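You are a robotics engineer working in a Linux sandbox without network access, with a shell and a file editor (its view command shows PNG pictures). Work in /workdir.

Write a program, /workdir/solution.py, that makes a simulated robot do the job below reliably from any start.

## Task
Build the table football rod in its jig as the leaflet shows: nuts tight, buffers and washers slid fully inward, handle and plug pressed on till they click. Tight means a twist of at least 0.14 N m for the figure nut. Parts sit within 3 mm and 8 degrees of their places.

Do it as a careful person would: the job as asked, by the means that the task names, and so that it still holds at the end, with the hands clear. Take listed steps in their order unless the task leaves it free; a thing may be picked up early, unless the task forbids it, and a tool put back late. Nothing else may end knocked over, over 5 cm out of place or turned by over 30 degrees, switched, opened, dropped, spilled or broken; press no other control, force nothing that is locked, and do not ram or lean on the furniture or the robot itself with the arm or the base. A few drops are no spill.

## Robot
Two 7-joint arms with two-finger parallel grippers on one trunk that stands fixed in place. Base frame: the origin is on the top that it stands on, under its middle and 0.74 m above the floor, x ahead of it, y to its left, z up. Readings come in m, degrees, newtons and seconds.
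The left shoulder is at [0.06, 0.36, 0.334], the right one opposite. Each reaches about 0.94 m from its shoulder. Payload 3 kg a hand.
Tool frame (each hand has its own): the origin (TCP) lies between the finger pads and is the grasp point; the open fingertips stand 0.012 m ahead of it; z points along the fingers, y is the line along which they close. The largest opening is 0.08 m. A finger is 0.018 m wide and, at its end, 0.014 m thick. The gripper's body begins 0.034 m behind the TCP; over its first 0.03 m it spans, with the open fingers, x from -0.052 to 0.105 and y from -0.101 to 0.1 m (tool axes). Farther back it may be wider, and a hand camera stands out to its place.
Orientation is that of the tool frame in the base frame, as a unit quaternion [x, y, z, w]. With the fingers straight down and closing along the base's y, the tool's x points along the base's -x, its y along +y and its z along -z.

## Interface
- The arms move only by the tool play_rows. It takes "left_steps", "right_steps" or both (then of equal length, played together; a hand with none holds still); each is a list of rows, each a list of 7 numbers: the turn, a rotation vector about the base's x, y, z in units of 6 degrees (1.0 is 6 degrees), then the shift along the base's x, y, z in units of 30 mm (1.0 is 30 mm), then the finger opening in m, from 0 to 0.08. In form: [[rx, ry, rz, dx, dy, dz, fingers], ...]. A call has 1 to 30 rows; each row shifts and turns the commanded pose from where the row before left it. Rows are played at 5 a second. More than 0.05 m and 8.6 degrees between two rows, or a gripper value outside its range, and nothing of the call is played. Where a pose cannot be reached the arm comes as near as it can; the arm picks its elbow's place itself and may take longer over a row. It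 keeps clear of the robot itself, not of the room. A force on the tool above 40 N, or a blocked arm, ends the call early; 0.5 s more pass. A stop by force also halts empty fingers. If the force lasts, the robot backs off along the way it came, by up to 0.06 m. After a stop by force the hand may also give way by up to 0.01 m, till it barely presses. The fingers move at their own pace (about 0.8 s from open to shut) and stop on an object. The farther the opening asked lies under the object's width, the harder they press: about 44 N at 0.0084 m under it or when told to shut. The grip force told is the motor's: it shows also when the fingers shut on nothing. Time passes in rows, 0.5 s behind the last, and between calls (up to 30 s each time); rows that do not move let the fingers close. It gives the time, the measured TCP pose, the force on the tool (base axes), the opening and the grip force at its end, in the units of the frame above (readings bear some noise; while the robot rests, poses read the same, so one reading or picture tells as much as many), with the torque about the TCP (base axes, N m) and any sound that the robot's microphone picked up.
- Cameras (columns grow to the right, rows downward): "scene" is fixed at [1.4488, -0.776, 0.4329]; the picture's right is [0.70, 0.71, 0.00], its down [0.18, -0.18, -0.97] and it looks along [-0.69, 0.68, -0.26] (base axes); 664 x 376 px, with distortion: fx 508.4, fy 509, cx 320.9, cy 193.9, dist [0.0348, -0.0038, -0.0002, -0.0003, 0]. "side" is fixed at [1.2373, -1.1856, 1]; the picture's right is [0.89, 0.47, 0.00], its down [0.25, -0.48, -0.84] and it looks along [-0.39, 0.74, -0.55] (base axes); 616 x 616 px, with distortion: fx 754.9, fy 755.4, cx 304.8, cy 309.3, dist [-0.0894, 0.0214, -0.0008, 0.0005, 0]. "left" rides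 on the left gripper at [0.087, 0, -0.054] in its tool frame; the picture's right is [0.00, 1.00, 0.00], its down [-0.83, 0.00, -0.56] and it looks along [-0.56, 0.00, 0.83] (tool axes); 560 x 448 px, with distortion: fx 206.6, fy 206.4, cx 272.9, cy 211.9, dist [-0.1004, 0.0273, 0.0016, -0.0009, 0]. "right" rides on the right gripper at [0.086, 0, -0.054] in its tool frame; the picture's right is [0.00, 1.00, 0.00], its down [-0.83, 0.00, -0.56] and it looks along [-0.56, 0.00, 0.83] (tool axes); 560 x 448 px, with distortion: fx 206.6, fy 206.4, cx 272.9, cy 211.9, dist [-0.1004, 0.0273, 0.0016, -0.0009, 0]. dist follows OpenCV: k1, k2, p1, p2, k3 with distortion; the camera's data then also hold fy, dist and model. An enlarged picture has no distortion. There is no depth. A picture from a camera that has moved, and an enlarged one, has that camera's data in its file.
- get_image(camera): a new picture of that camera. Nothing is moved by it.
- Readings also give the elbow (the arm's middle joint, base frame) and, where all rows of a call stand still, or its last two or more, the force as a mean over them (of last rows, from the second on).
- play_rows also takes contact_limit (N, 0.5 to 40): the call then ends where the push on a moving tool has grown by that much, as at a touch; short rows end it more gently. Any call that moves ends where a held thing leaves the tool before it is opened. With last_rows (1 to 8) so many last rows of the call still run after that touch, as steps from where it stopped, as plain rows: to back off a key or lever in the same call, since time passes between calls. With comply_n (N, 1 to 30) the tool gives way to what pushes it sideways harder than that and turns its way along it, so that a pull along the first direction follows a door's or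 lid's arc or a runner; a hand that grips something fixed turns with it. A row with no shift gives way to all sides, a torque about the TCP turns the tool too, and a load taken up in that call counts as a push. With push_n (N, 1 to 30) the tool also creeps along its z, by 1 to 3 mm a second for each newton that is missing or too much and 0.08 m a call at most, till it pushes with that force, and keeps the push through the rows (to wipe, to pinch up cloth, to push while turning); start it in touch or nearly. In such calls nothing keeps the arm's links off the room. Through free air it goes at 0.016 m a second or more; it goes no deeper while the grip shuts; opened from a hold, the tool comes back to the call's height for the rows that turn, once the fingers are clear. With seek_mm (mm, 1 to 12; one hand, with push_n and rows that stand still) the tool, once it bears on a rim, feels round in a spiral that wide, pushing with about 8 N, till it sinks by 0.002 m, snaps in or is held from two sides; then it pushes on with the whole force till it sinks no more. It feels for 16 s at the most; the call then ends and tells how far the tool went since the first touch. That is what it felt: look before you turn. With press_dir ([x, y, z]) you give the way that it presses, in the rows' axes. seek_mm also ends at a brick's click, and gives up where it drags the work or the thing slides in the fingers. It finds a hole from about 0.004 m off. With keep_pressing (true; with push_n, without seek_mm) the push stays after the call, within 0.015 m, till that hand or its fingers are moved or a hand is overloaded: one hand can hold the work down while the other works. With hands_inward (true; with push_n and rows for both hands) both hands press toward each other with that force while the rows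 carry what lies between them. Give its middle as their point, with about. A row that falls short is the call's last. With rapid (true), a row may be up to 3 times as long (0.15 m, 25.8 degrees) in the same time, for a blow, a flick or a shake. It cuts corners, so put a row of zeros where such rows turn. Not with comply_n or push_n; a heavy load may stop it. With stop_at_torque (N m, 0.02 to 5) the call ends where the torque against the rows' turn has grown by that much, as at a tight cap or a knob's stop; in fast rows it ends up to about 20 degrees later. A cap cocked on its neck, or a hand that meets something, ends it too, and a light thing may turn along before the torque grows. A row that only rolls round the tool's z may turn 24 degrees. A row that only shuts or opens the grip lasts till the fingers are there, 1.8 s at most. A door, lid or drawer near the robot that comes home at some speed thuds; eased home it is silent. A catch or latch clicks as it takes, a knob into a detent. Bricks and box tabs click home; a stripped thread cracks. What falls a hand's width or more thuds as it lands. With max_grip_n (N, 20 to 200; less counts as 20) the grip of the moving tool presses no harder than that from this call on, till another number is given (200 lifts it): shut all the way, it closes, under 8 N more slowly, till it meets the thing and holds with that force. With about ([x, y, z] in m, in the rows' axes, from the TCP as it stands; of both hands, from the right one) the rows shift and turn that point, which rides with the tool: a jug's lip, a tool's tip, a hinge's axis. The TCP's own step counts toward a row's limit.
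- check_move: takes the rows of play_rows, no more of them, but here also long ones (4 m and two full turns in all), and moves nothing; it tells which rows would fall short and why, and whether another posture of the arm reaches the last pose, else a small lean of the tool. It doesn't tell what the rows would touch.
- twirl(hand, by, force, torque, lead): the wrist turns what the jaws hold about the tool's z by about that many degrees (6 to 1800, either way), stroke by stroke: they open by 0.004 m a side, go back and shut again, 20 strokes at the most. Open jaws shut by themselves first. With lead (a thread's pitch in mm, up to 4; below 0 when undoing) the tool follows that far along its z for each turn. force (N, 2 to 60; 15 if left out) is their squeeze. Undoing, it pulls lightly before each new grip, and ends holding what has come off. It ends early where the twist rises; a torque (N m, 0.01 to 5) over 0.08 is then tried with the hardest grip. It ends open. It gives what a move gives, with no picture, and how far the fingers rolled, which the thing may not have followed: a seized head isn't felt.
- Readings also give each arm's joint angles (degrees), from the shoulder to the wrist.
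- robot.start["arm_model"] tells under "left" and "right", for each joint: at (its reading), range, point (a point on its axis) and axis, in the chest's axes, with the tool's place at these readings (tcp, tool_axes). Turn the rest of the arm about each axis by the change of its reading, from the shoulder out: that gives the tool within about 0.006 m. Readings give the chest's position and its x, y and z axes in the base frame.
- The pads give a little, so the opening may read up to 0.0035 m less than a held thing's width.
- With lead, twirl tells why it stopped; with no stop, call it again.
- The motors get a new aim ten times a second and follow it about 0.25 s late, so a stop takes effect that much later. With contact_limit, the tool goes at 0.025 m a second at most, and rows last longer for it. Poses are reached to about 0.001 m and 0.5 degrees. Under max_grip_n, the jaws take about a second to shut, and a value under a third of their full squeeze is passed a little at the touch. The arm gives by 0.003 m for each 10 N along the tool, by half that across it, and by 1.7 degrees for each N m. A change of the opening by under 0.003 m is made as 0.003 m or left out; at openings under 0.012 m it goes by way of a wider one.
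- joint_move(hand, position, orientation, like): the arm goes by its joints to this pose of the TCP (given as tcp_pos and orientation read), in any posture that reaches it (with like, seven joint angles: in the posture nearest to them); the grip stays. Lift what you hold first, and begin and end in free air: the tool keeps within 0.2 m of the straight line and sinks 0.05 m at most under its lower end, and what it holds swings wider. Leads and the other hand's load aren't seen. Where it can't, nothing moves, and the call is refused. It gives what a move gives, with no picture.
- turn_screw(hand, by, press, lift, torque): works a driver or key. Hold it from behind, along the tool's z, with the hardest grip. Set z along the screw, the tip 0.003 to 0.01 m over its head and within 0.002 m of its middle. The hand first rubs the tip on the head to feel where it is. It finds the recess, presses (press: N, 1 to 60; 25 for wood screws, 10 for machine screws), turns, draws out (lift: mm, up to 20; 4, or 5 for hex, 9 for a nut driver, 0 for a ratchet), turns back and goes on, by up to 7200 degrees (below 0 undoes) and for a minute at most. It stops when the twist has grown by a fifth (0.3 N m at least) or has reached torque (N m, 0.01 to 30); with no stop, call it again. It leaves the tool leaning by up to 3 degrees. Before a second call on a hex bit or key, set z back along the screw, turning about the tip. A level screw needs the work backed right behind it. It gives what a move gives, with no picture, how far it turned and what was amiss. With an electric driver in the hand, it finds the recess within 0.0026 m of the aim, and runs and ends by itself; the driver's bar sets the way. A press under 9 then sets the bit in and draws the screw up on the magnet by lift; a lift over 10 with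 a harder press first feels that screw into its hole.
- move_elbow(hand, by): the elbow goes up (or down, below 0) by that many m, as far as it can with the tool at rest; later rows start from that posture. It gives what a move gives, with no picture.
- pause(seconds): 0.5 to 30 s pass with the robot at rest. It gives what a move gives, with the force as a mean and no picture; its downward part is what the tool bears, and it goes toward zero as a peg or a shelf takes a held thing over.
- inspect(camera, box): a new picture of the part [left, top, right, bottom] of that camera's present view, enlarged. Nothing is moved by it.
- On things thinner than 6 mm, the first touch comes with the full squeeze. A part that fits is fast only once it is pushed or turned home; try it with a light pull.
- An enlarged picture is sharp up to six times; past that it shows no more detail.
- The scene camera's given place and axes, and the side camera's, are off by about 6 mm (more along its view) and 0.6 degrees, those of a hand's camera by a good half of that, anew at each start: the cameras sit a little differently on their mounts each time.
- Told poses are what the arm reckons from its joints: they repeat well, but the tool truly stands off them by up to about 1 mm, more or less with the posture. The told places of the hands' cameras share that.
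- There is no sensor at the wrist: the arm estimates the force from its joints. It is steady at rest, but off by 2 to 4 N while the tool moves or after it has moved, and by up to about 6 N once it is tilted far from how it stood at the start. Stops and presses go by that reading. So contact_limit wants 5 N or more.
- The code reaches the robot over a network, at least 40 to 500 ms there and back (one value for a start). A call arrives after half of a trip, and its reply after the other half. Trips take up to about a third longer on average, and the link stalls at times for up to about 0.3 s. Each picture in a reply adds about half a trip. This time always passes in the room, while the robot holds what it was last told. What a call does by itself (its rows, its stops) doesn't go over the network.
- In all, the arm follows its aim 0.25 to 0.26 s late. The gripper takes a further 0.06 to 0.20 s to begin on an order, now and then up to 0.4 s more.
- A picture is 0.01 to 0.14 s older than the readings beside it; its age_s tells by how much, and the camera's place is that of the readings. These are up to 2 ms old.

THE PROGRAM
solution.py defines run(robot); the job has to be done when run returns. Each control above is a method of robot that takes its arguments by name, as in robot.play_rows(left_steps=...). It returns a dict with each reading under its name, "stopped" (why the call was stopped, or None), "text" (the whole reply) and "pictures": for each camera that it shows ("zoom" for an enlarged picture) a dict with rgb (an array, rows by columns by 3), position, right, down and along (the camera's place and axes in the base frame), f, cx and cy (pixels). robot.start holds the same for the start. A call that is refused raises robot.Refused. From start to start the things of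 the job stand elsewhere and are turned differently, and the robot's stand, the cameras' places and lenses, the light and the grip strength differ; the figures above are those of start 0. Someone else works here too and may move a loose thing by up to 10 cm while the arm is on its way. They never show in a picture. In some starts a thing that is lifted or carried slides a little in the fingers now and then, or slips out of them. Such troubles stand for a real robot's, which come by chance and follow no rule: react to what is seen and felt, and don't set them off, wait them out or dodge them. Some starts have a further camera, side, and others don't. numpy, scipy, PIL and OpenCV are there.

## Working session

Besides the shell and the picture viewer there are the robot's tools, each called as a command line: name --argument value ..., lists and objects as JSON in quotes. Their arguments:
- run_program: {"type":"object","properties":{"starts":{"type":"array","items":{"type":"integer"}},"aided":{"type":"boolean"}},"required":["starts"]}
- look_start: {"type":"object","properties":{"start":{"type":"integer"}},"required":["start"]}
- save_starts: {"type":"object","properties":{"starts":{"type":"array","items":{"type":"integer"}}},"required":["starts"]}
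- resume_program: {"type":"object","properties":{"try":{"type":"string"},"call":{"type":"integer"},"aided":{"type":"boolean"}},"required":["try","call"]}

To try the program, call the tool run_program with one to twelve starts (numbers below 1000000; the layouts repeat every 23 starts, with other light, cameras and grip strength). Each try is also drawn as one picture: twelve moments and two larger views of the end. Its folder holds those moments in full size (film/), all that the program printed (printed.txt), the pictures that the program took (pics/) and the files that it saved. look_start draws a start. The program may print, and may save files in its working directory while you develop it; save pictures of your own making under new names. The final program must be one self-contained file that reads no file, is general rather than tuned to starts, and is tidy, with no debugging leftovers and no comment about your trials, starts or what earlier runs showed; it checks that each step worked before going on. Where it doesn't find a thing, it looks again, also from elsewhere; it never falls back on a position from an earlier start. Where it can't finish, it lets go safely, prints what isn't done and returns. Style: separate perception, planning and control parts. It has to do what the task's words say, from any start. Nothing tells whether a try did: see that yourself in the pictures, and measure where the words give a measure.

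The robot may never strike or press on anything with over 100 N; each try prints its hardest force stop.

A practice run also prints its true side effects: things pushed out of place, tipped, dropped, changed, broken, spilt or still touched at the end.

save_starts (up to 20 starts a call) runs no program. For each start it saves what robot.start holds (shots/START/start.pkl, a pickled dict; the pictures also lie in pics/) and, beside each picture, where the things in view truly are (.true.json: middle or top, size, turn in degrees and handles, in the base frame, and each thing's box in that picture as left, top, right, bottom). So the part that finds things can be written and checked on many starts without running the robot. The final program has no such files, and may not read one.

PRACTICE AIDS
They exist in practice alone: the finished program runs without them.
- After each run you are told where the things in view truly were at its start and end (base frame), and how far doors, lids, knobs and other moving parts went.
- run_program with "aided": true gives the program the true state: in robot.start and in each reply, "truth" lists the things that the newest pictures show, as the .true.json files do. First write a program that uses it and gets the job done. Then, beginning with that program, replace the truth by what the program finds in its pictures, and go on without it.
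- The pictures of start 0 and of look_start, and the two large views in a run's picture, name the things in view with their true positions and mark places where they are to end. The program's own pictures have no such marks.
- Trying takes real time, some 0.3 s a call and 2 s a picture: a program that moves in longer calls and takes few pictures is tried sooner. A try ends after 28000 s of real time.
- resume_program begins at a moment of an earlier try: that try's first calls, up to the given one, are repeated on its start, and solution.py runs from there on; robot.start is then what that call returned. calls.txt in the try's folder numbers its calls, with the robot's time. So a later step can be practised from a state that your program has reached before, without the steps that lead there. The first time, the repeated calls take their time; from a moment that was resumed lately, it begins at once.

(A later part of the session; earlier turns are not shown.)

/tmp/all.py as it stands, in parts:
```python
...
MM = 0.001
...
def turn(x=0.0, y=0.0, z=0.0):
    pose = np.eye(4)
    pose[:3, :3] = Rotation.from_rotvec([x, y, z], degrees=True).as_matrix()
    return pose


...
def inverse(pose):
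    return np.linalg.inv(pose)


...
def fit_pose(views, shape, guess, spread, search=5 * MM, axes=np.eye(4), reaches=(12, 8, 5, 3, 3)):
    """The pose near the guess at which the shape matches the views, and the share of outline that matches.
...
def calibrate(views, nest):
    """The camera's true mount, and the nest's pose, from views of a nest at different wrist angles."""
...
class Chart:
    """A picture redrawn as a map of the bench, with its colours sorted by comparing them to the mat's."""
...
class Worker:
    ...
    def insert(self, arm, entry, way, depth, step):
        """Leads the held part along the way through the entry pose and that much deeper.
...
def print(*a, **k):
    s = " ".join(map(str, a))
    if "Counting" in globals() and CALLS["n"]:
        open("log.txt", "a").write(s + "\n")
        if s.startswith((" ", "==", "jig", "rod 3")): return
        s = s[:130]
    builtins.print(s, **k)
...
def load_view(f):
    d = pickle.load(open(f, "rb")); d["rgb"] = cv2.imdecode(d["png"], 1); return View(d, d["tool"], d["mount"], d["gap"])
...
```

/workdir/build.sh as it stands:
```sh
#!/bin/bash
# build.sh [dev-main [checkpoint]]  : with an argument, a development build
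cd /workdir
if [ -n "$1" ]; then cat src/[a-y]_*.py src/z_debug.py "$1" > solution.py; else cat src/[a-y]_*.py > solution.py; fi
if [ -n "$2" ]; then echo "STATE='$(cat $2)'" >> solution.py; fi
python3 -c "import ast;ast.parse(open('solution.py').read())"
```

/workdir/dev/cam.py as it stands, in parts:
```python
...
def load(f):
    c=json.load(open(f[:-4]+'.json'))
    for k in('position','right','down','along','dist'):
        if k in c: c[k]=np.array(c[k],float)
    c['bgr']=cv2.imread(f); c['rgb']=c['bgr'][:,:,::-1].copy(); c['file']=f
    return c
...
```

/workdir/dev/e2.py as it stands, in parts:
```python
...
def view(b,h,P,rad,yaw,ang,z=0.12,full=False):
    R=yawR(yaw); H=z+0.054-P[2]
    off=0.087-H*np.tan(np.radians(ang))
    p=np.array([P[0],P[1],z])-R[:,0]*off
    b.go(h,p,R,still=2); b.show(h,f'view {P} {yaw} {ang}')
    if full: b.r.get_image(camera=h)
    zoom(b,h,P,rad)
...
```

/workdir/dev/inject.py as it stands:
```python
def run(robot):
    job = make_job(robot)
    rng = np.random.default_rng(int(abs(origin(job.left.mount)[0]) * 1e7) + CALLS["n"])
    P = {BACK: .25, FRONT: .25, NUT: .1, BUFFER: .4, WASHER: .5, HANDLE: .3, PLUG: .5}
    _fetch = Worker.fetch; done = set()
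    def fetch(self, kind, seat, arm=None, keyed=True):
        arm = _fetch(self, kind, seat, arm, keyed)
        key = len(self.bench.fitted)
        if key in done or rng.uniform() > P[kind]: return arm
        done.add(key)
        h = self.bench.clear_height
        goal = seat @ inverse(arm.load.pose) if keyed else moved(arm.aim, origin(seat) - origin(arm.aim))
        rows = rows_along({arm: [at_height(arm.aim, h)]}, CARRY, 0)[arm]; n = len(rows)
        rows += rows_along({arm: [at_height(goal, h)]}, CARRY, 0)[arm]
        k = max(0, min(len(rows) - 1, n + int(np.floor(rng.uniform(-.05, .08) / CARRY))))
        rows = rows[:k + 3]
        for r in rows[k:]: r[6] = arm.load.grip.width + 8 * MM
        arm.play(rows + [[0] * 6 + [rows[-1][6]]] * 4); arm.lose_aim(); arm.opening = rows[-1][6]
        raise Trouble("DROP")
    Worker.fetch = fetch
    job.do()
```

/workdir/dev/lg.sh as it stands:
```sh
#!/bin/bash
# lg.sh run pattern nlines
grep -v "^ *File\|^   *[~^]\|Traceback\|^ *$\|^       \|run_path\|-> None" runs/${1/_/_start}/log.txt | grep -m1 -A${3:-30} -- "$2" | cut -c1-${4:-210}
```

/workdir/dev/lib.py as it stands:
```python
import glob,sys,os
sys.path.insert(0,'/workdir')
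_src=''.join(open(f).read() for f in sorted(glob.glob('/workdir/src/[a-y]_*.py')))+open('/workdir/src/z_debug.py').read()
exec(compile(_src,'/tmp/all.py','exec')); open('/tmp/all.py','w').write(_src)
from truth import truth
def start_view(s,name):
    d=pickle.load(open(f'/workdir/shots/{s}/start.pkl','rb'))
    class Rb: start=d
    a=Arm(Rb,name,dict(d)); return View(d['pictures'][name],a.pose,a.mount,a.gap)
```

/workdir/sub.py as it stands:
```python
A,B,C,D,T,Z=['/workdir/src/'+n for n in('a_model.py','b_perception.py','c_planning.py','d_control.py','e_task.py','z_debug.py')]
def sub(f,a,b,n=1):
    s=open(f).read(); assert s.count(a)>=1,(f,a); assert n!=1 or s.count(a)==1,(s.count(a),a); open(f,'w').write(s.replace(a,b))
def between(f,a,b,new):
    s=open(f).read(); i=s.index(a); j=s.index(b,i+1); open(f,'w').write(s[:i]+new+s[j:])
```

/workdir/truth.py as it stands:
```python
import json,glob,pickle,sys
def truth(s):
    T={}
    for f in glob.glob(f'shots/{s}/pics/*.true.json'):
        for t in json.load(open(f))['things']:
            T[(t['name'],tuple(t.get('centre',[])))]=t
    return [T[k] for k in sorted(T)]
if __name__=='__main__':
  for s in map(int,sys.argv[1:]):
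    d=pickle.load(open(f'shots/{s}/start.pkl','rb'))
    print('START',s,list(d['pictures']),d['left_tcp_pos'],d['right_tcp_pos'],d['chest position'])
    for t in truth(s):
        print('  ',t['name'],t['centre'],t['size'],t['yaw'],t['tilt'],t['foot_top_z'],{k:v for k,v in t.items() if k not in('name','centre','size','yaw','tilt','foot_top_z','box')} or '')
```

View /workdir/m.png

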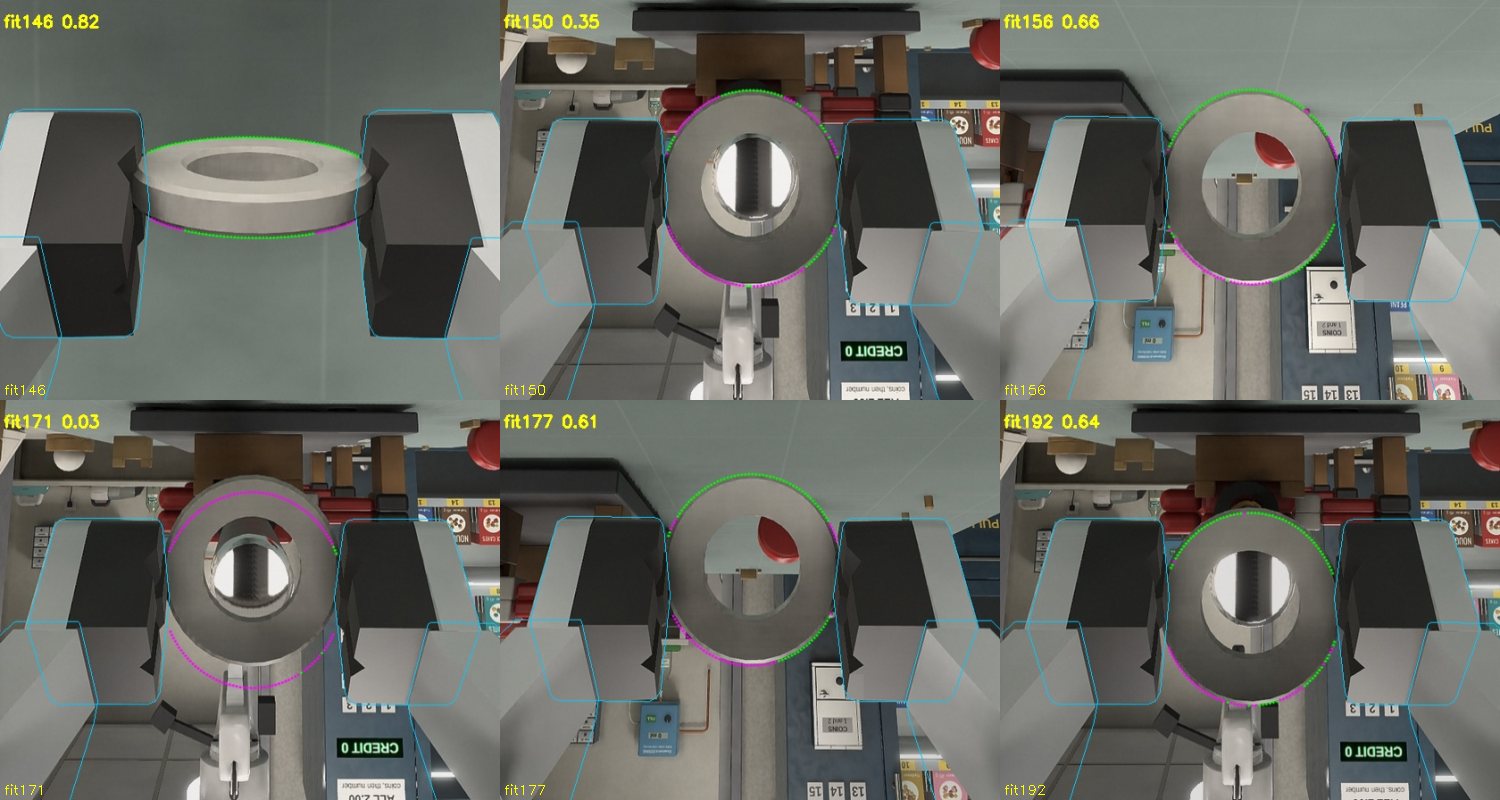

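```bash
cd /workdir && cat > /tmp/e3.py <<'EOF'
from sub import *
between(B, "    tries = [(0, 5 * MM", "def calibrate(", '''    tries = [(0, 5 * MM, (1.5 * MM, 0.3 * MM, 0.7 * MM, 0.7, 2, 0.7), 0.0)]
    tries += [(swing, 14 * MM, (6 * MM, 0.3 * MM, 3 * MM, 1.5, 8, 1.5), 0.1) for swing in (0, -15, 15, -30, 30)]
    best, score = None, 0.35
    for swing, search, spread, handicap in tries:
        pose, share = fit_pose([view], shape, view.tool @ turn(y=swing) @ held, spread, search, view.tool)
        if share - handicap > score:
            best, score = inverse(view.tool) @ pose, share - handicap
        if score > 0.8:
            break
    return best


''')
EOF
python3 /tmp/e3.py && ./build.sh dev/inject.py && python3 dev/p1.py 0 | grep -c "NOFIT\|CAUGHT"
```

```text
0
```

run_program --starts '[114,116,119,120,123,124,125,126,127,128,129,130]' --aided true

```text
start 114: the program ran to its end; ended at 1655 s after 673 calls; force stops 0; side effects: none; picture: runs/044_start114/film.png
truly, at the start (base frame, m): figure back middle [0.62, -0.225, 0.028], turned 90.0 degrees; figure front middle [0.432, 0.336, 0.016], turned -27.0 degrees; figure back middle [0.62, -0.155, 0.028], turned 90.0 degrees; figure front middle [0.617, 0.228, 0.016], turned -68.0 degrees; figure back middle [0.62, -0.085, 0.028], turned 90.0 degrees; figure front middle [0.502, 0.282, 0.016], turned 177.0 degrees; football rod middle [0.361, 0.065, 0.035], turned 180.0 degrees; rod buffer middle [0.651, -0.315, 0.022], turned 180.0 degrees; rod washer middle [0.578, -0.315, 0.022], turned 0.0 degrees; rod buffer middle [0.581, 0.445, 0.022], turned 180.0 degrees; rod washer middle [0.578, 0.375, 0.022], turned 0.0 degrees; figure nut middle [0.66, 0.01, 0.014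], turned 90.0 degrees; figure nut middle [0.66, 0.06, 0.014], turned 90.0 degrees; figure nut middle [0.66, 0.11, 0.014], turned 90.0 degrees; rod handle middle [0.651, 0.43, 0.025], turned 180.0 degrees; handle plug middle [0.596, 0.081, 0.022], turned -124.0 degrees
truly, at the end (base frame, m): figure back middle [0.472, 0.144, 0.06], turned 90.0 degrees; figure front middle [0.472, 0.144, 0.062], turned 90.0 degrees; figure back middle [0.473, -0.155, 0.06], turned 90.0 degrees; figure front middle [0.472, -0.005, 0.062], turned 90.0 degrees; figure back middle [0.473, -0.005, 0.06], turned 90.0 degrees; figure front middle [0.473, -0.155, 0.062], turned 90.0 degrees; football rod middle [0.455, 0.05, 0.055], turned -180.0 degrees; rod buffer middle [0.455, -0.186, 0.054], turned -180.0 degrees; rod washer middle [0.31, -0.33, 0.011], turned 121.0 degrees; rod buffer middle [0.455, 0.175, 0.054], turned -180.0 degrees; rod washer middle [0.578, 0.375, 0.022], turned 0.0 degrees; figure nut middle [0.455, -0.155, 0.074], turned 59.0 degrees; figure nut middle [0.455, -0.005, 0.074], turned 66.0 degrees; figure nut middle [0.455, 0.144, 0.074], turned 20.0 degrees; rod handle middle [0.651, 0.43, 0.025], turned 180.0 degrees; handle plug middle [0.595, 0.081, 0.022], turned -151.0 degrees
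== finding the jig (call 0 t 0.0 v0 fit0)
figure back 2: DROP
figure back 3: DROP
figure front 1: DROP
right washer: DROP
right washer: the fingers met something on the way to the washer
right washer: the fingers met something on the way to the washer
right washer: the fingers met something on the way to the washer
right washer: the fingers met something on the way to the washer
Not done: right washer, sliding the right washer in, left washer, sliding the left washer in, handle, pressing the handle on, plug

start 116: the program ran to its end; ended at 1754 s after 700 calls; force stops 0; side effects: none; picture: runs/044_start116/film.png
truly, at the start (base frame, m): figure back middle [0.62, -0.225, 0.028], turned 90.0 degrees; figure front middle [0.62, 0.165, 0.016], turned 90.0 degrees; figure back middle [0.62, -0.155, 0.028], turned 90.0 degrees; figure front middle [0.551, 0.253, 0.016], turned -86.0 degrees; figure back middle [0.62, -0.085, 0.028], turned 90.0 degrees; figure front middle [0.489, 0.356, 0.016], turned 101.0 degrees; football rod middle [0.361, 0.065, 0.035], turned 180.0 degrees; rod buffer middle [0.651, -0.315, 0.022], turned 180.0 degrees; rod washer middle [0.578, -0.315, 0.022], turned 0.0 degrees; rod buffer middle [0.581, 0.445, 0.022], turned 180.0 degrees; rod washer middle [0.578, 0.375, 0.022], turned 0.0 degrees; figure nut middle [0.66, 0.01, 0.014], turned 90.0 degrees; figure nut middle [0.66, 0.06, 0.014], turned 90.0 degrees; figure nut middle [0.66, 0.11, 0.014], turned 90.0 degrees; rod handle middle [0.651, 0.43, 0.025], turned 180.0 degrees; handle plug middle [0.596, 0.081, 0.022], turned -124.0 degrees
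truly, at the end (base frame, m): figure back middle [0.472, 0.144, 0.06], turned 90.0 degrees; figure front middle [0.471, -0.155, 0.062], turned 90.0 degrees; figure back middle [0.472, -0.156, 0.06], turned 90.0 degrees; figure front middle [0.472, -0.005, 0.062], turned 91.0 degrees; figure back middle [0.472, -0.006, 0.06], turned 90.0 degrees; figure front middle [0.471, 0.144, 0.062], turned 90.0 degrees; football rod middle [0.454, 0.048, 0.055], turned 0.0 degrees; rod buffer middle [0.455, -0.186, 0.054], turned -180.0 degrees; rod washer middle [0.455, -0.199, 0.054], turned 0.0 degrees; rod buffer middle [0.454, 0.175, 0.054], turned -180.0 degrees; rod washer middle [0.454, 0.188, 0.054], turned 0.0 degrees; figure nut middle [0.454, -0.156, 0.074], turned 58.0 degrees; figure nut middle [0.454, -0.006, 0.074], turned 30.0 degrees; figure nut middle [0.454, 0.144, 0.074], turned 15.0 degrees; rod handle middle [0.454, 0.353, 0.055], turned -180.0 degrees; handle plug middle [0.454, 0.405, 0.055], turned 0.0 degrees
== finding the jig (call 0 t 0.0 v0 fit0)
figure front 3: DROP
nut 1: a move was stopped: stopped in row 7 (right hand): the held thing left the tool; the commanded pose is now the measured one
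right buffer: DROP
left washer: DROP
plug: DROP
The rod is built.

start 119: the program ran to its end; ended at 2045 s after 776 calls; force stops 0; side effects: none; picture: runs/044_start119/film.png
truly, at the start (base frame, m): figure back middle [0.619, -0.225, 0.028], turned 90.0 degrees; figure front middle [0.419, 0.224, 0.016], turned 83.0 degrees; figure back middle [0.619, -0.155, 0.028], turned 90.0 degrees; figure front middle [0.428, 0.318, 0.016], turned -73.0 degrees; figure back middle [0.619, -0.085, 0.028], turned 90.0 degrees; figure front middle [0.574, 0.271, 0.016], turned 167.0 degrees; football rod middle [0.361, 0.065, 0.035], turned 180.0 degrees; rod buffer middle [0.651, -0.315, 0.022], turned 180.0 degrees; rod washer middle [0.578, -0.315, 0.022], turned 0.0 degrees; rod buffer middle [0.581, 0.445, 0.022], turned 180.0 degrees; rod washer middle [0.579, 0.375, 0.022], turned 0.0 degrees; figure nut middle [0.66, 0.01, 0.014], turned 90.0 degrees; figure nut middle [0.66, 0.06, 0.014], turned 90.0 degrees; figure nut middle [0.66, 0.11, 0.014], turned 90.0 degrees; rod handle middle [0.651, 0.43, 0.025], turned 180.0 degrees; handle plug middle [0.596, 0.081, 0.022], turned -124.0 degrees
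truly, at the end (base frame, m): figure back middle [0.472, 0.144, 0.06], turned 90.0 degrees; figure front middle [0.472, -0.156, 0.062], turned 90.0 degrees; figure back middle [0.472, -0.156, 0.06], turned 90.0 degrees; figure front middle [0.472, -0.006, 0.062], turned 90.0 degrees; figure back middle [0.472, -0.006, 0.06], turned 90.0 degrees; figure front middle [0.472, 0.145, 0.062], turned 90.0 degrees; football rod middle [0.454, 0.048, 0.055], turned -180.0 degrees; rod buffer middle [0.455, -0.185, 0.054], turned -180.0 degrees; rod washer middle [0.455, -0.198, 0.054], turned 0.0 degrees; rod buffer middle [0.454, 0.174, 0.054], turned -180.0 degrees; rod washer middle [0.454, 0.187, 0.054], turned 0.0 degrees; figure nut middle [0.455, -0.156, 0.074], turned 69.0 degrees; figure nut middle [0.455, -0.006, 0.074], turned 69.0 degrees; figure nut middle [0.454, 0.144, 0.074], turned 24.0 degrees; rod handle middle [0.454, 0.353, 0.055], turned -180.0 degrees; handle plug middle [0.454, 0.404, 0.055], turned 0.0 degrees
== finding the jig (call 0 t 0.0 v0 fit0)
figure back 3: the figure front is not where it was expected
figure front 2: DROP
right buffer: DROP
left buffer: DROP
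handle: DROP
plug: DROP
The rod is built.

start 120: the program ran to its end; ended at 2836 s after 1370 calls; force stops 0; side effects: none; picture: runs/044_start120/film.png
truly, at the start (base frame, m): figure back middle [0.619, -0.225, 0.028], turned 90.0 degrees; figure front middle [0.629, 0.154, 0.016], turned -88.0 degrees; figure back middle [0.619, -0.155, 0.028], turned 90.0 degrees; figure front middle [0.622, 0.216, 0.016], turned -92.0 degrees; figure back middle [0.619, -0.085, 0.028], turned 90.0 degrees; figure front middle [0.517, 0.313, 0.016], turned -165.0 degrees; football rod middle [0.361, 0.065, 0.035], turned 180.0 degrees; rod buffer middle [0.651, -0.315, 0.022], turned 180.0 degrees; rod washer middle [0.578, -0.315, 0.022], turned 0.0 degrees; rod buffer middle [0.581, 0.445, 0.022], turned 180.0 degrees; rod washer middle [0.579, 0.375, 0.022], turned 0.0 degrees; figure nut middle [0.66, 0.01, 0.014], turned 90.0 degrees; figure nut middle [0.66, 0.06, 0.014], turned 90.0 degrees; figure nut middle [0.66, 0.11, 0.014], turned 90.0 degrees; rod handle middle [0.651, 0.43, 0.025], turned 180.0 degrees; handle plug middle [0.596, 0.081, 0.022], turned -124.0 degrees
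truly, at the end (base frame, m): figure back middle [0.472, 0.144, 0.06], turned 90.0 degrees; figure front middle [0.472, -0.155, 0.062], turned 90.0 degrees; figure back middle [0.472, -0.155, 0.06], turned 90.0 degrees; figure front middle [0.472, -0.006, 0.062], turned 89.0 degrees; figure back middle [0.472, -0.006, 0.06], turned 89.0 degrees; figure front middle [0.472, 0.144, 0.062], turned 89.0 degrees; football rod middle [0.455, 0.049, 0.055], turned 180.0 degrees; rod buffer middle [0.454, -0.185, 0.054], turned 180.0 degrees; rod washer middle [0.454, -0.198, 0.054], turned 0.0 degrees; rod buffer middle [0.455, 0.176, 0.054], turned 180.0 degrees; rod washer middle [0.153, 0.38, 0.014], turned -179.0 degrees; figure nut middle [0.454, -0.155, 0.074], turned 68.0 degrees; figure nut middle [0.455, -0.005, 0.074], turned 64.0 degrees; figure nut middle [0.455, 0.144, 0.074], turned 22.0 degrees; rod handle middle [0.651, 0.43, 0.025], turned 180.0 degrees; handle plug middle [0.595, 0.081, 0.022], turned -151.0 degrees
== finding the jig (call 0 t 0.0 v0 fit0)
figure back 1: DROP
figure front 3: DROP
left buffer: DROP
right washer: DROP
right washer: a move was stopped: stopped in row 11 (right hand): the held thing left the tool; the commanded pose is now the meas
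left washer: DROP
left washer: no washer was found
left washer: no washer was found
left washer: no washer was found
left washer: no washer was found
Not done: left washer, sliding the left washer in, handle, pressing the handle on, plug, pressing the plug in, checking the right

start 123: the program ran to its end; ended at 1798 s after 802 calls; force stops 0; side effects: none; picture: runs/044_start123/film.png
truly, at the start (base frame, m): figure back middle [0.62, -0.225, 0.028], turned 90.0 degrees; figure front middle [0.62, 0.165, 0.016], turned 90.0 degrees; figure back middle [0.62, -0.155, 0.028], turned 90.0 degrees; figure front middle [0.627, 0.236, 0.016], turned -79.0 degrees; figure back middle [0.62, -0.085, 0.028], turned 90.0 degrees; figure front middle [0.46, 0.222, 0.016], turned 104.0 degrees; football rod middle [0.361, 0.065, 0.035], turned 180.0 degrees; rod buffer middle [0.651, -0.315, 0.022], turned 180.0 degrees; rod washer middle [0.578, -0.315, 0.022], turned 0.0 degrees; rod buffer middle [0.581, 0.445, 0.022], turned 180.0 degrees; rod washer middle [0.578, 0.375, 0.022], turned 0.0 degrees; figure nut middle [0.66, 0.01, 0.014], turned 90.0 degrees; figure nut middle [0.66, 0.06, 0.014], turned 90.0 degrees; figure nut middle [0.66, 0.11, 0.014], turned 90.0 degrees; rod handle middle [0.651, 0.43, 0.025], turned 180.0 degrees; handle plug middle [0.596, 0.081, 0.022], turned -124.0 degrees
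truly, at the end (base frame, m): figure back middle [0.472, 0.144, 0.06], turned 90.0 degrees; figure front middle [0.473, -0.156, 0.062], turned 90.0 degrees; figure back middle [0.473, -0.156, 0.06], turned 90.0 degrees; figure front middle [0.471, 0.144, 0.062], turned 90.0 degrees; figure back middle [0.472, -0.006, 0.06], turned 90.0 degrees; figure front middle [0.472, -0.005, 0.062], turned 90.0 degrees; football rod middle [0.455, 0.048, 0.055], turned 0.0 degrees; rod buffer middle [0.456, -0.185, 0.054], turned -180.0 degrees; rod washer middle [0.456, -0.198, 0.054], turned 0.0 degrees; rod buffer middle [0.454, 0.175, 0.054], turned -180.0 degrees; rod washer middle [0.454, 0.188, 0.054], turned 0.0 degrees; figure nut middle [0.455, -0.156, 0.074], turned 67.0 degrees; figure nut middle [0.455, -0.006, 0.074], turned 68.0 degrees; figure nut middle [0.454, 0.144, 0.074], turned 23.0 degrees; rod handle middle [0.453, 0.353, 0.055], turned -179.0 degrees; handle plug middle [0.453, 0.405, 0.055], turned 0.0 degrees
== finding the jig (call 0 t 0.0 v0 fit0)
figure back 1: DROP
figure back 1: a move was stopped: stopped in row 4 (right hand): the held thing left the tool; the commanded pose is now the meas
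figure back 3: DROP
left buffer: DROP
right washer: DROP
left washer: DROP
plug: DROP
The rod is built.

start 124: the program ran to its end; ended at 1601 s after 681 calls; force stops 0; side effects: none; picture: runs/044_start124/film.png
truly, at the start (base frame, m): figure back middle [0.62, -0.225, 0.028], turned 90.0 degrees; figure front middle [0.62, 0.165, 0.016], turned 90.0 degrees; figure back middle [0.62, -0.155, 0.028], turned 90.0 degrees; figure front middle [0.429, 0.396, 0.016], turned -94.0 degrees; figure back middle [0.62, -0.085, 0.028], turned 90.0 degrees; figure front middle [0.499, 0.308, 0.016], turned -128.0 degrees; football rod middle [0.361, 0.065, 0.035], turned 180.0 degrees; rod buffer middle [0.651, -0.315, 0.022], turned 180.0 degrees; rod washer middle [0.578, -0.315, 0.022], turned 0.0 degrees; rod buffer middle [0.581, 0.445, 0.022], turned 180.0 degrees; rod washer middle [0.578, 0.375, 0.022], turned 0.0 degrees; figure nut middle [0.66, 0.01, 0.014], turned 90.0 degrees; figure nut middle [0.66, 0.06, 0.014], turned 90.0 degrees; figure nut middle [0.66, 0.11, 0.014], turned 90.0 degrees; rod handle middle [0.651, 0.43, 0.025], turned 180.0 degrees; handle plug middle [0.596, 0.081, 0.022], turned -124.0 degrees
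truly, at the end (base frame, m): figure back middle [0.473, 0.144, 0.06], turned 90.0 degrees; figure front middle [0.473, -0.155, 0.062], turned 90.0 degrees; figure back middle [0.473, -0.156, 0.06], turned 90.0 degrees; figure front middle [0.472, 0.144, 0.062], turned 90.0 degrees; figure back middle [0.473, -0.006, 0.06], turned 90.0 degrees; figure front middle [0.473, -0.005, 0.062], turned 90.0 degrees; football rod middle [0.455, 0.048, 0.055], turned -180.0 degrees; rod buffer middle [0.455, -0.185, 0.054], turned 0.0 degrees; rod washer middle [0.455, -0.198, 0.054], turned 0.0 degrees; rod buffer middle [0.455, 0.175, 0.054], turned 180.0 degrees; rod washer middle [0.455, 0.188, 0.054], turned 0.0 degrees; figure nut middle [0.455, -0.156, 0.074], turned 64.0 degrees; figure nut middle [0.455, -0.006, 0.074], turned 64.0 degrees; figure nut middle [0.455, 0.144, 0.074], turned 16.0 degrees; rod handle middle [0.455, 0.354, 0.055], turned -180.0 degrees; handle plug middle [0.455, 0.405, 0.054], turned -180.0 degrees
== finding the jig (call 0 t 0.0 v0 fit0)
figure back 3: the figure front is not where it was expected
right buffer: DROP
right washer: DROP
plug: DROP
The rod is built.

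start 125: the program ran to its end; ended at 1850 s after 769 calls; force stops 0; side effects: none; picture: runs/044_start125/film.png
truly, at the start (base frame, m): figure back middle [0.62, -0.225, 0.028], turned 90.0 degrees; figure front middle [0.556, 0.34, 0.016], turned -88.0 degrees; figure back middle [0.62, -0.155, 0.028], turned 90.0 degrees; figure front middle [0.657, 0.294, 0.016], turned 6.0 degrees; figure back middle [0.62, -0.085, 0.028], turned 90.0 degrees; figure front middle [0.452, 0.248, 0.016], turned -59.0 degrees; football rod middle [0.361, 0.065, 0.035], turned 180.0 degrees; rod buffer middle [0.651, -0.315, 0.022], turned 180.0 degrees; rod washer middle [0.578, -0.315, 0.022], turned 0.0 degrees; rod buffer middle [0.581, 0.445, 0.022], turned 180.0 degrees; rod washer middle [0.578, 0.375, 0.022], turned 0.0 degrees; figure nut middle [0.66, 0.01, 0.014], turned 90.0 degrees; figure nut middle [0.66, 0.06, 0.014], turned 90.0 degrees; figure nut middle [0.66, 0.11, 0.014], turned 90.0 degrees; rod handle middle [0.651, 0.43, 0.025], turned 180.0 degrees; handle plug middle [0.596, 0.081, 0.022], turned -124.0 degrees
truly, at the end (base frame, m): figure back middle [0.473, 0.144, 0.06], turned 90.0 degrees; figure front middle [0.472, -0.006, 0.062], turned 92.0 degrees; figure back middle [0.472, -0.156, 0.06], turned 90.0 degrees; figure front middle [0.473, 0.144, 0.062], turned 90.0 degrees; figure back middle [0.472, -0.006, 0.06], turned 90.0 degrees; figure front middle [0.471, -0.156, 0.062], turned 90.0 degrees; football rod middle [0.455, 0.048, 0.055], turned 0.0 degrees; rod buffer middle [0.454, -0.186, 0.054], turned 180.0 degrees; rod washer middle [0.454, -0.199, 0.054], turned 0.0 degrees; rod buffer middle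 [0.456, 0.175, 0.054], turned 180.0 degrees; rod washer middle [0.456, 0.188, 0.054], turned 0.0 degrees; figure nut middle [0.454, -0.156, 0.074], turned 61.0 degrees; figure nut middle [0.455, -0.006, 0.074], turned 20.0 degrees; figure nut middle [0.455, 0.144, 0.074], turned 61.0 degrees; rod handle middle [0.456, 0.353, 0.055], turned 0.0 degrees; handle plug middle [0.456, 0.405, 0.055], turned 180.0 degrees
== finding the jig (call 0 t 0.0 v0 fit0)
figure back 1: DROP
figure back 3: DROP
figure front 3: DROP
right washer: DROP
left washer: DROP
handle: DROP
The rod is built.

start 126: the program ran to its end; ended at 2147 s after 1010 calls; force stops 0; side effects: none; picture: runs/044_start126/film.png
truly, at the start (base frame, m): figure back middle [0.62, -0.225, 0.028], turned 90.0 degrees; figure front middle [0.532, 0.327, 0.016], turned -87.0 degrees; figure back middle [0.62, -0.155, 0.028], turned 90.0 degrees; figure front middle [0.562, 0.228, 0.016], turned -97.0 degrees; figure back middle [0.62, -0.085, 0.028], turned 90.0 degrees; figure front middle [0.4, 0.293, 0.016], turned 15.0 degrees; football rod middle [0.361, 0.065, 0.035], turned 180.0 degrees; rod buffer middle [0.651, -0.315, 0.022], turned 180.0 degrees; rod washer middle [0.578, -0.315, 0.022], turned 0.0 degrees; rod buffer middle [0.581, 0.445, 0.022], turned 180.0 degrees; rod washer middle [0.578, 0.375, 0.022], turned 0.0 degrees; figure nut middle [0.66, 0.01, 0.014], turned 90.0 degrees; figure nut middle [0.66, 0.06, 0.014], turned 90.0 degrees; figure nut middle [0.66, 0.11, 0.014], turned 90.0 degrees; rod handle middle [0.651, 0.43, 0.025], turned 180.0 degrees; handle plug middle [0.596, 0.081, 0.022], turned -124.0 degrees
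truly, at the end (base frame, m): figure back middle [0.472, 0.145, 0.06], turned 90.0 degrees; figure front middle [0.472, -0.004, 0.062], turned 90.0 degrees; figure back middle [0.473, -0.155, 0.06], turned 90.0 degrees; figure front middle [0.472, -0.154, 0.062], turned 90.0 degrees; figure back middle [0.472, -0.005, 0.06], turned 90.0 degrees; figure front middle [0.472, 0.145, 0.062], turned 90.0 degrees; football rod middle [0.455, 0.051, 0.055], turned -180.0 degrees; rod buffer middle [0.455, -0.185, 0.054], turned -180.0 degrees; rod washer middle [0.578, -0.315, 0.022], turned 0.0 degrees; rod buffer middle [0.573, 0.619, 0.013], turned 102.0 degrees; rod washer middle [0.578, 0.375, 0.022], turned 0.0 degrees; figure nut middle [0.455, -0.155, 0.074], turned 63.0 degrees; figure nut middle [0.455, -0.005, 0.074], turned 63.0 degrees; figure nut middle [0.455, 0.145, 0.074], turned 108.0 degrees; rod handle middle [0.651, 0.43, 0.025], turned 179.0 degrees; handle plug middle [0.595, 0.081, 0.022], turned -158.0 degrees
== finding the jig (call 0 t 0.0 v0 fit0)
figure back 3: DROP
figure front 3: DROP
nut 3: DROP
left buffer: DROP
left buffer: the buffer is not where it was expected
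left buffer: no buffer was found
left buffer: no buffer was found
left buffer: no buffer was found
Not done: left buffer, sliding the left buffer in, right washer, sliding the right washer in, left washer, sliding the left washer

start 127: the program ran to its end; ended at 1643 s after 712 calls; force stops 0; side effects: none; picture: runs/044_start127/film.png
truly, at the start (base frame, m): figure back middle [0.62, -0.225, 0.028], turned 90.0 degrees; figure front middle [0.516, 0.321, 0.016], turned 160.0 degrees; figure back middle [0.62, -0.155, 0.028], turned 90.0 degrees; figure front middle [0.441, 0.333, 0.016], turned -167.0 degrees; figure back middle [0.62, -0.085, 0.028], turned 90.0 degrees; figure front middle [0.653, 0.286, 0.016], turned -83.0 degrees; football rod middle [0.361, 0.065, 0.035], turned 180.0 degrees; rod buffer middle [0.651, -0.315, 0.022], turned 180.0 degrees; rod washer middle [0.578, -0.315, 0.022], turned 0.0 degrees; rod buffer middle [0.581, 0.445, 0.022], turned 180.0 degrees; rod washer middle [0.578, 0.375, 0.022], turned 0.0 degrees; figure nut middle [0.66, 0.01, 0.014], turned 90.0 degrees; figure nut middle [0.66, 0.06, 0.014], turned 90.0 degrees; figure nut middle [0.66, 0.11, 0.014], turned 90.0 degrees; rod handle middle [0.651, 0.43, 0.025], turned 180.0 degrees; handle plug middle [0.596, 0.081, 0.022], turned -124.0 degrees
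truly, at the end (base frame, m): figure back middle [0.473, 0.144, 0.06], turned 90.0 degrees; figure front middle [0.472, -0.156, 0.062], turned 90.0 degrees; figure back middle [0.472, -0.156, 0.06], turned 90.0 degrees; figure front middle [0.472, 0.144, 0.062], turned 90.0 degrees; figure back middle [0.473, -0.006, 0.06], turned 90.0 degrees; figure front middle [0.472, -0.005, 0.062], turned 90.0 degrees; football rod middle [0.455, 0.048, 0.055], turned 0.0 degrees; rod buffer middle [0.454, -0.185, 0.054], turned 180.0 degrees; rod washer middle [0.454, -0.198, 0.054], turned 0.0 degrees; rod buffer middle [0.456, 0.175, 0.054], turned 180.0 degrees; rod washer middle [0.456, 0.188, 0.054], turned 0.0 degrees; figure nut middle [0.454, -0.156, 0.074], turned 66.0 degrees; figure nut middle [0.455, -0.006, 0.074], turned 65.0 degrees; figure nut middle [0.455, 0.144, 0.074], turned 19.0 degrees; rod handle middle [0.456, 0.353, 0.055], turned -180.0 degrees; handle plug middle [0.457, 0.405, 0.054], turned 180.0 degrees
== finding the jig (call 0 t 0.0 v0 fit0)
figure back 3: the figure back is not where it was expected
right buffer: DROP
left buffer: DROP
right washer: DROP
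The rod is built.

start 128: the program ran to its end; ended at 1887 s after 851 calls; force stops 0; side effects: none; picture: runs/044_start128/film.png
truly, at the start (base frame, m): figure back middle [0.62, -0.225, 0.028], turned 90.0 degrees; figure front middle [0.431, 0.352, 0.016], turned -37.0 degrees; figure back middle [0.62, -0.155, 0.028], turned 90.0 degrees; figure front middle [0.615, 0.188, 0.016], turned 7.0 degrees; figure back middle [0.62, -0.085, 0.028], turned 90.0 degrees; figure front middle [0.62, 0.295, 0.016], turned 90.0 degrees; football rod middle [0.361, 0.065, 0.035], turned 180.0 degrees; rod buffer middle [0.651, -0.315, 0.022], turned 180.0 degrees; rod washer middle [0.578, -0.315, 0.022], turned 0.0 degrees; rod buffer middle [0.581, 0.445, 0.022], turned 180.0 degrees; rod washer middle [0.578, 0.375, 0.022], turned 0.0 degrees; figure nut middle [0.66, 0.01, 0.014], turned 90.0 degrees; figure nut middle [0.66, 0.06, 0.014], turned 90.0 degrees; figure nut middle [0.66, 0.11, 0.014], turned 90.0 degrees; rod handle middle [0.651, 0.43, 0.025], turned 180.0 degrees; handle plug middle [0.596, 0.081, 0.022], turned -124.0 degrees
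truly, at the end (base frame, m): figure back middle [0.472, 0.144, 0.06], turned 90.0 degrees; figure front middle [0.471, 0.144, 0.062], turned 90.0 degrees; figure back middle [0.472, -0.006, 0.06], turned 90.0 degrees; figure front middle [0.472, -0.155, 0.062], turned 90.0 degrees; figure back middle [0.472, -0.156, 0.06], turned 90.0 degrees; figure front middle [0.472, -0.006, 0.062], turned 90.0 degrees; football rod middle [0.454, 0.048, 0.055], turned 0.0 degrees; rod buffer middle [0.455, -0.187, 0.054], turned 0.0 degrees; rod washer middle [0.455, -0.2, 0.054], turned 0.0 degrees; rod buffer middle [0.454, 0.174, 0.054], turned 176.0 degrees; rod washer middle [0.454, 0.187, 0.054], turned -3.0 degrees; figure nut middle [0.455, -0.156, 0.074], turned 69.0 degrees; figure nut middle [0.455, -0.006, 0.074], turned 71.0 degrees; figure nut middle [0.455, 0.144, 0.074], turned 24.0 degrees; rod handle middle [0.454, 0.354, 0.055], turned -180.0 degrees; handle plug middle [0.593, 0.01, 0.02], turned -99.0 degrees
== finding the jig (call 0 t 0.0 v0 fit0)
figure back 1: DROP
figure back 3: DROP
figure front 1: DROP
nut 1: DROP
right buffer: DROP
left washer: DROP
plug: DROP
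plug: the left arm fell short of its goal
plug: the left arm fell short of its goal
plug: the left arm fell short of its goal
plug: the left arm fell short of its goal
Not done: plug, pressing the plug in, checking the right rings, checking the left rings

start 129: the program ran to its end; ended at 1733 s after 713 calls; force stops 0; side effects: none; picture: runs/044_start129/film.png
truly, at the start (base frame, m): figure back middle [0.62, -0.225, 0.028], turned 90.0 degrees; figure front middle [0.419, 0.321, 0.016], turned 84.0 degrees; figure back middle [0.62, -0.155, 0.028], turned 90.0 degrees; figure front middle [0.484, 0.239, 0.016], turned -83.0 degrees; figure back middle [0.62, -0.085, 0.028], turned 90.0 degrees; figure front middle [0.613, 0.267, 0.016], turned 159.0 degrees; football rod middle [0.361, 0.065, 0.035], turned 180.0 degrees; rod buffer middle [0.651, -0.315, 0.022], turned 180.0 degrees; rod washer middle [0.578, -0.315, 0.022], turned 0.0 degrees; rod buffer middle [0.581, 0.445, 0.022], turned 180.0 degrees; rod washer middle [0.578, 0.375, 0.022], turned 0.0 degrees; figure nut middle [0.66, 0.01, 0.014], turned 90.0 degrees; figure nut middle [0.66, 0.06, 0.014], turned 90.0 degrees; figure nut middle [0.66, 0.11, 0.014], turned 90.0 degrees; rod handle middle [0.651, 0.43, 0.025], turned 180.0 degrees; handle plug middle [0.596, 0.081, 0.022], turned -124.0 degrees
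truly, at the end (base frame, m): figure back middle [0.472, 0.144, 0.06], turned 90.0 degrees; figure front middle [0.471, 0.145, 0.062], turned 90.0 degrees; figure back middle [0.473, -0.156, 0.06], turned 90.0 degrees; figure front middle [0.472, -0.006, 0.062], turned 90.0 degrees; figure back middle [0.472, -0.006, 0.06], turned 90.0 degrees; figure front middle [0.473, -0.156, 0.062], turned 89.0 degrees; football rod middle [0.455, 0.048, 0.055], turned 0.0 degrees; rod buffer middle [0.455, -0.185, 0.054], turned -180.0 degrees; rod washer middle [0.455, -0.198, 0.054], turned 0.0 degrees; rod buffer middle [0.454, 0.174, 0.054], turned -180.0 degrees; rod washer middle [0.454, 0.187, 0.054], turned 0.0 degrees; figure nut middle [0.455, -0.156, 0.074], turned 69.0 degrees; figure nut middle [0.455, -0.006, 0.074], turned 66.0 degrees; figure nut middle [0.454, 0.144, 0.074], turned 22.0 degrees; rod handle middle [0.453, 0.353, 0.055], turned -180.0 degrees; handle plug middle [0.453, 0.405, 0.055], turned -1.0 degrees
== finding the jig (call 0 t 0.0 v0 fit0)
figure front 2: a move was stopped: stopped in row 5 (left hand): the held thing left the tool; the commanded pose is now the meas
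left buffer: a move was stopped: stopped in row 9 (left hand): the held thing left the tool; the commanded pose is now the measure
right washer: DROP
left washer: DROP
plug: DROP
The rod is built.

start 130: the program ran to its end; ended at 1732 s after 664 calls; force stops 0; side effects: none; picture: runs/044_start130/film.png
truly, at the start (base frame, m): figure back middle [0.619, -0.225, 0.028], turned 90.0 degrees; figure front middle [0.486, 0.347, 0.016], turned -145.0 degrees; figure back middle [0.619, -0.155, 0.028], turned 90.0 degrees; figure front middle [0.449, 0.241, 0.016], turned 73.0 degrees; figure back middle [0.619, -0.085, 0.028], turned 90.0 degrees; figure front middle [0.62, 0.295, 0.016], turned 90.0 degrees; football rod middle [0.361, 0.065, 0.035], turned 180.0 degrees; rod buffer middle [0.651, -0.315, 0.022], turned 180.0 degrees; rod washer middle [0.578, -0.315, 0.022], turned 0.0 degrees; rod buffer middle [0.581, 0.445, 0.022], turned 180.0 degrees; rod washer middle [0.579, 0.375, 0.022], turned 0.0 degrees; figure nut middle [0.66, 0.01, 0.014], turned 90.0 degrees; figure nut middle [0.66, 0.06, 0.014], turned 90.0 degrees; figure nut middle [0.66, 0.11, 0.014], turned 90.0 degrees; rod handle middle [0.651, 0.43, 0.025], turned 180.0 degrees; handle plug middle [0.596, 0.081, 0.022], turned -124.0 degrees
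truly, at the end (base frame, m): figure back middle [0.472, 0.144, 0.06], turned 90.0 degrees; figure front middle [0.471, 0.144, 0.062], turned 90.0 degrees; figure back middle [0.473, -0.156, 0.06], turned 90.0 degrees; figure front middle [0.473, -0.157, 0.062], turned 90.0 degrees; figure back middle [0.472, -0.006, 0.06], turned 90.0 degrees; figure front middle [0.472, -0.006, 0.062], turned 90.0 degrees; football rod middle [0.455, 0.048, 0.055], turned -180.0 degrees; rod buffer middle [0.455, -0.185, 0.054], turned -180.0 degrees; rod washer middle [0.455, -0.198, 0.054], turned 0.0 degrees; rod buffer middle [0.454, 0.174, 0.054], turned -180.0 degrees; rod washer middle [0.454, 0.187, 0.054], turned 0.0 degrees; figure nut middle [0.455, -0.156, 0.074], turned 61.0 degrees; figure nut middle [0.455, -0.006, 0.074], turned 65.0 degrees; figure nut middle [0.454, 0.144, 0.074], turned 16.0 degrees; rod handle middle [0.454, 0.353, 0.055], turned -180.0 degrees; handle plug middle [0.453, 0.404, 0.054], turned 0.0 degrees
== finding the jig (call 0 t 0.0 v0 fit0)
figure back 1: DROP
left buffer: DROP
plug: DROP
The rod is built.
```

```bash
cd /workdir; dev/lg.sh 044_114 "right washer: DROP" 14; echo; dev/lg.sh 044_126 "left buffer: DROP" 14; echo; dev/lg.sh 044_128 "plug: DROP" 16; echo; grep -A8 -m1 "fell short" runs/044_start128/log.txt | cut -c1-150; n=$(grep -n -m1 "fell short" runs/044_start128/log.txt | cut -d: -f1); sed -n "$((n-3)),$((n))p" runs/044_start128/log.txt | cut -c1-300
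```

```text
right washer: DROP
   closer washer [ 320.81 -321.38   22.65    0.      0.    135.  ] -> [ 310.26 -330.17   11.58   88.12    0.    120.9 ] share 0.67 1.9s v198 fit159
jig [455.93  -5.    41.15   0.     0.     0.02]
  handle 650.9,430.4,-0; plug 595.6,80.5,-1; washer 578.9,375.4,-0; washer 310.3,-330.2,121 t88
   measure figure [ 455.14 -155.53   54.63    0.08   -0.05    0.29] d [ 0.17 -0.52 -0.52  0.08 -0.05  0.28] share 0.94 fit160
   rod end [ 455.17 -265.53   54.63    0.      0.   -179.98]
   confirm washer [ 310.16 -330.23   11.59   88.12    0.    119.48] True share 0.92 fit161
   [571 play_rows t=1474.9] stopped in row 12 (right hand): touch; 
   feel right at [ 312.9 -328.9   29. ] short [-0.55 -0.08 -4.53] F [ 0.  -0.4  1. ] STOP
right washer: the fingers met something on the way to the washer
jig [455.93  -5.    41.15   0.     0.     0.02]
  handle 651.2,430.7,-0; plug 595.7,80.9,-1 t3; washer 579.2,375.6,-0; washer 311.0,-330.3,119 t88
   measure figure [ 455.22 -155.53   54.79    0.11   -0.03    0.32] d [ 0.25 -0.52 -0.35  0.11 -0.03  0.31] share 0.94 fit166
   rod end [ 455.25 -265.53   54.79    0.      0.   -179.98]
   confirm washer [ 310.28 -330.01   11.61   88.12    0.    119.93] True share 0.87 fit167

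left buffer: DROP
jig [456.11  -5.23  41.07   0.     0.     0.09]
  handle 650.8,429.6,-0; plug 595.0,79.7,-2 t3; washer 578.8,374.8,-0; buffer 622.1,444.3,-1; washer 579.0,-315.9,0
   measure figure [454.69 145.26  54.47   0.11  -0.05  -0.21] d [-0.18  0.49 -0.61  0.11 -0.05 -0.3 ] share 0.78 fit148
   measure rod [454.2  328.44  54.74  -0.04  -0.     0.04] d [-0.4   0.67 -0.34 -0.04 -0.   -0.05] share 0.99 fit149
   rod end [454.11 365.26  54.79   0.08   0.     0.15]
   confirm buffer [621.57 444.7   22.57   0.    -0.    -0.5 ] True share 0.95 fit150
   feel left at [622.  444.8  27.5] short [-0.43 -0.1   0.07] F [-0.8  0.6  1.2] 
   took buffer (0, np.float64(0.0), 4) slant (0, 0) tool [ 621.6   444.69   42.55 -180.      0.    179.51] lean 0 held [  0.   0.   5. 180.   0. 180.] gap 20.5
   load [592.11 447.56  58.96   0.15  -0.1   44.71] held [  -0.1    -0.04    4.94 -179.91   -0.05 -179.94] gap 20.5 F [0.2 0.5 0.1] share 0.77 fit156
   [524 play_rows t=1334.7] stopped in row 10 (left hand): touch; 
   feel left at [591.9 447.9  31.1] short [-0.01  0.06 -3.58] F [0.3 0.7 2.7] STOP
   closer buffer [592.   448.    22.57   0.     0.    45.  ] -> [617.03 465.06  21.38   0.25   0.    32.2 ] share 0.81 2.0s v186 fit158
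   confirm buffer [602.97 453.69  22.58  -0.     0.    44.77] False share 0.81 fit158
   laid down at [592.   448.    22.57   0.     0.    45.  ]

plug: DROP
jig [455.82  -5.24  41.09   0.     0.     0.02]
  plug 593.4,9.8,-1 t89
   measure handle [454.01 353.45  54.61  -0.1    0.    -0.06] d [-0.1   0.12  0.06 -0.08  0.   -0.02] share 1.00 fit237
   [767 play_rows t=1748.0] left hand out of reach, approached as far as the arm can: row 9 (row 9: the arm is stretched; short by 0.009 m and 2.0 degrees)
plug: the left arm fell short of its goal
jig [455.82  -5.24  41.09   0.     0.     0.02]
  plug 593.5,9.9,-1 t89
   measure handle [453.96 353.68  54.78  -0.05   0.     0.01] d [-0.05  0.23  0.17  0.06  0.    0.07] share 1.00 fit240
   [790 play_rows t=1785.7] left hand out of reach, approached as far as the arm can: row 9 (row 9: the arm is stretched; short by 0.008 m and 2.0 degrees)
plug: the left arm fell short of its goal
jig [455.82  -5.24  41.09   0.     0.     0.02]
  plug 593.1,9.9,1 t89
   measure handle [454.05 353.6   54.71  -0.11   0.    -0.06] d [ 0.09 -0.08 -0.07 -0.06  0.   -0.07] share 1.00 fit243
   [813 play_rows t=1823.5] left hand out of reach, approached as far as the arm can: row 9 (row 9: the arm is stretched; short by 0.009 m and 2.0 degrees)
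plug: the left arm fell short of its goal
jig [455.82  -5.24  41.09   0.     0.     0.02]

plug: the left arm fell short of its goal
   Traceback (most recent call last):
     File "solution.py", line 1162, in travel
       self.move(*over, goal, pace=pace)
       ~~~~~~~~~^^^^^^^^^^^^^^^^^^^^^^^^
     File "solution.py", line 1140, in move
       move({self: goals}, pace, settle)
       ~~~~^^^^^^^^^^^^^^^^^^^^^^^^^^^^^
     File "solution.py", line 1247, in move
  plug 593.4,9.8,-1 t89
   measure handle [454.01 353.45  54.61  -0.1    0.    -0.06] d [-0.1   0.12  0.06 -0.08  0.   -0.02] share 1.00 fit237
   [767 play_rows t=1748.0] left hand out of reach, approached as far as the arm can: row 9 (row 9: the arm is stretched; short by 0.009 m and 2.0 degrees)
plug: the left arm fell short of its goal
```

```bash
cd /workdir && cat dev/lib.py | head -20; ls runs/044_start126 | grep "full" | tail -32 | head -12 | tr '\n' ' '; python3 - <<'EOF'
import pickle,numpy as np
s=pickle.load(open('/workdir/shots/0/start.pkl','rb')); m=s['arm_model']['left']
np.set_printoptions(suppress=True,precision=3)
print(np.array(m['point'])); print(m['tcp'], m['range'])
EOF
grep -A3 "^57[01] " runs/044_start114/joints.txt | cut -c1-200 | head -3
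```

```text
import glob,sys,os
sys.path.insert(0,'/workdir')
_src=''.join(open(f).read() for f in sorted(glob.glob('/workdir/src/[a-y]_*.py')))+open('/workdir/src/z_debug.py').read()
exec(compile(_src,'/tmp/all.py','exec')); open('/tmp/all.py','w').write(_src)
from truth import truth
def start_view(s,name):
    d=pickle.load(open(f'/workdir/shots/{s}/start.pkl','rb'))
    class Rb: start=d
    a=Arm(Rb,name,dict(d)); return View(d['pictures'][name],a.pose,a.mount,a.gap)
v142_left_full.pkl v148_right_full.pkl v171_left_full.pkl v176_right_full.pkl v192_left_full.pkl v196_right_full.pkl v204_left_full.pkl v210_left_full.pkl v215_right_full.pkl v220_left_full.pkl v226_right_full.pkl v237_left_full.pkl [[0.06  0.36  0.   ]
 [0.06  0.36  0.   ]
 [0.082 0.359 0.315]
 [0.164 0.352 0.309]
 [0.536 0.321 0.187]
 [0.536 0.321 0.187]
 [0.624 0.314 0.08 ]]
[0.6238, 0.3138, -0.0199] [[-164.0, 164.0], [-99.0, 99.0], [-164.0, 164.0], [6.0, 174.0], [-164.0, 164.0], [-33.0, 179.0], [-209.0, 119.0]]
570 play_rows 1471.8 R [ -4  16  16 150 -18  61   0] [ 313 -329   57] e[ 226 -348  615] L [-22 -18   0 146   0  52 -22] [450 520 280] e[ 43 352 660]
571 play_rows 1474.9 R [ -3  22  15 149 -20  58   2] [ 313 -329   29] e[ 252 -350  598] L [-22 -18   0 146   0  52 -22] [450 520 280] e[ 43 352 660]
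572 play_rows 1476.5 R [ -3  22  15 149 -20  58   2] [ 314 -329   29] e[ 252 -350  598] L [-22 -18   0 146   0  52 -22] [450 520 280] e[ 43 352 660]
```

```bash
cd /workdir && cat > /tmp/w.py <<'EOF'
import sys; sys.path.insert(0,'/workdir/dev')
from lib import *
v=load_view('/workdir/runs/044_start126/v171_left_full.pkl')
c=Chart(v,0.0091)
im=np.zeros((*Chart.CELLS,3),np.uint8); im[...,2]=c.colours['wood']*255; im[...,1]=c.colours['other']*120; im[...,0]=c.on_mat*90
im=im[170:290,440:600]; im=cv2.resize(im[::-1,::-1],(640,480),interpolation=cv2.INTER_NEAREST)
a=cv2.resize(v.rgb[:,:,::-1],(600,480))
f=sorted(glob.glob('/workdir/runs/044_start114/v*_right_full.pkl'))[-2]; b=cv2.resize(load_view(f).rgb[:,:,::-1],(600,480))
d=cv2.resize(cv2.imread('/workdir/runs/044_start114/fit161.jpg'),(640,480))
cv2.imwrite('/workdir/m.png',np.vstack([np.hstack([a,im]),np.hstack([b,d])]))
EOF
python3 /tmp/w.py
```

```text
(no output)
```

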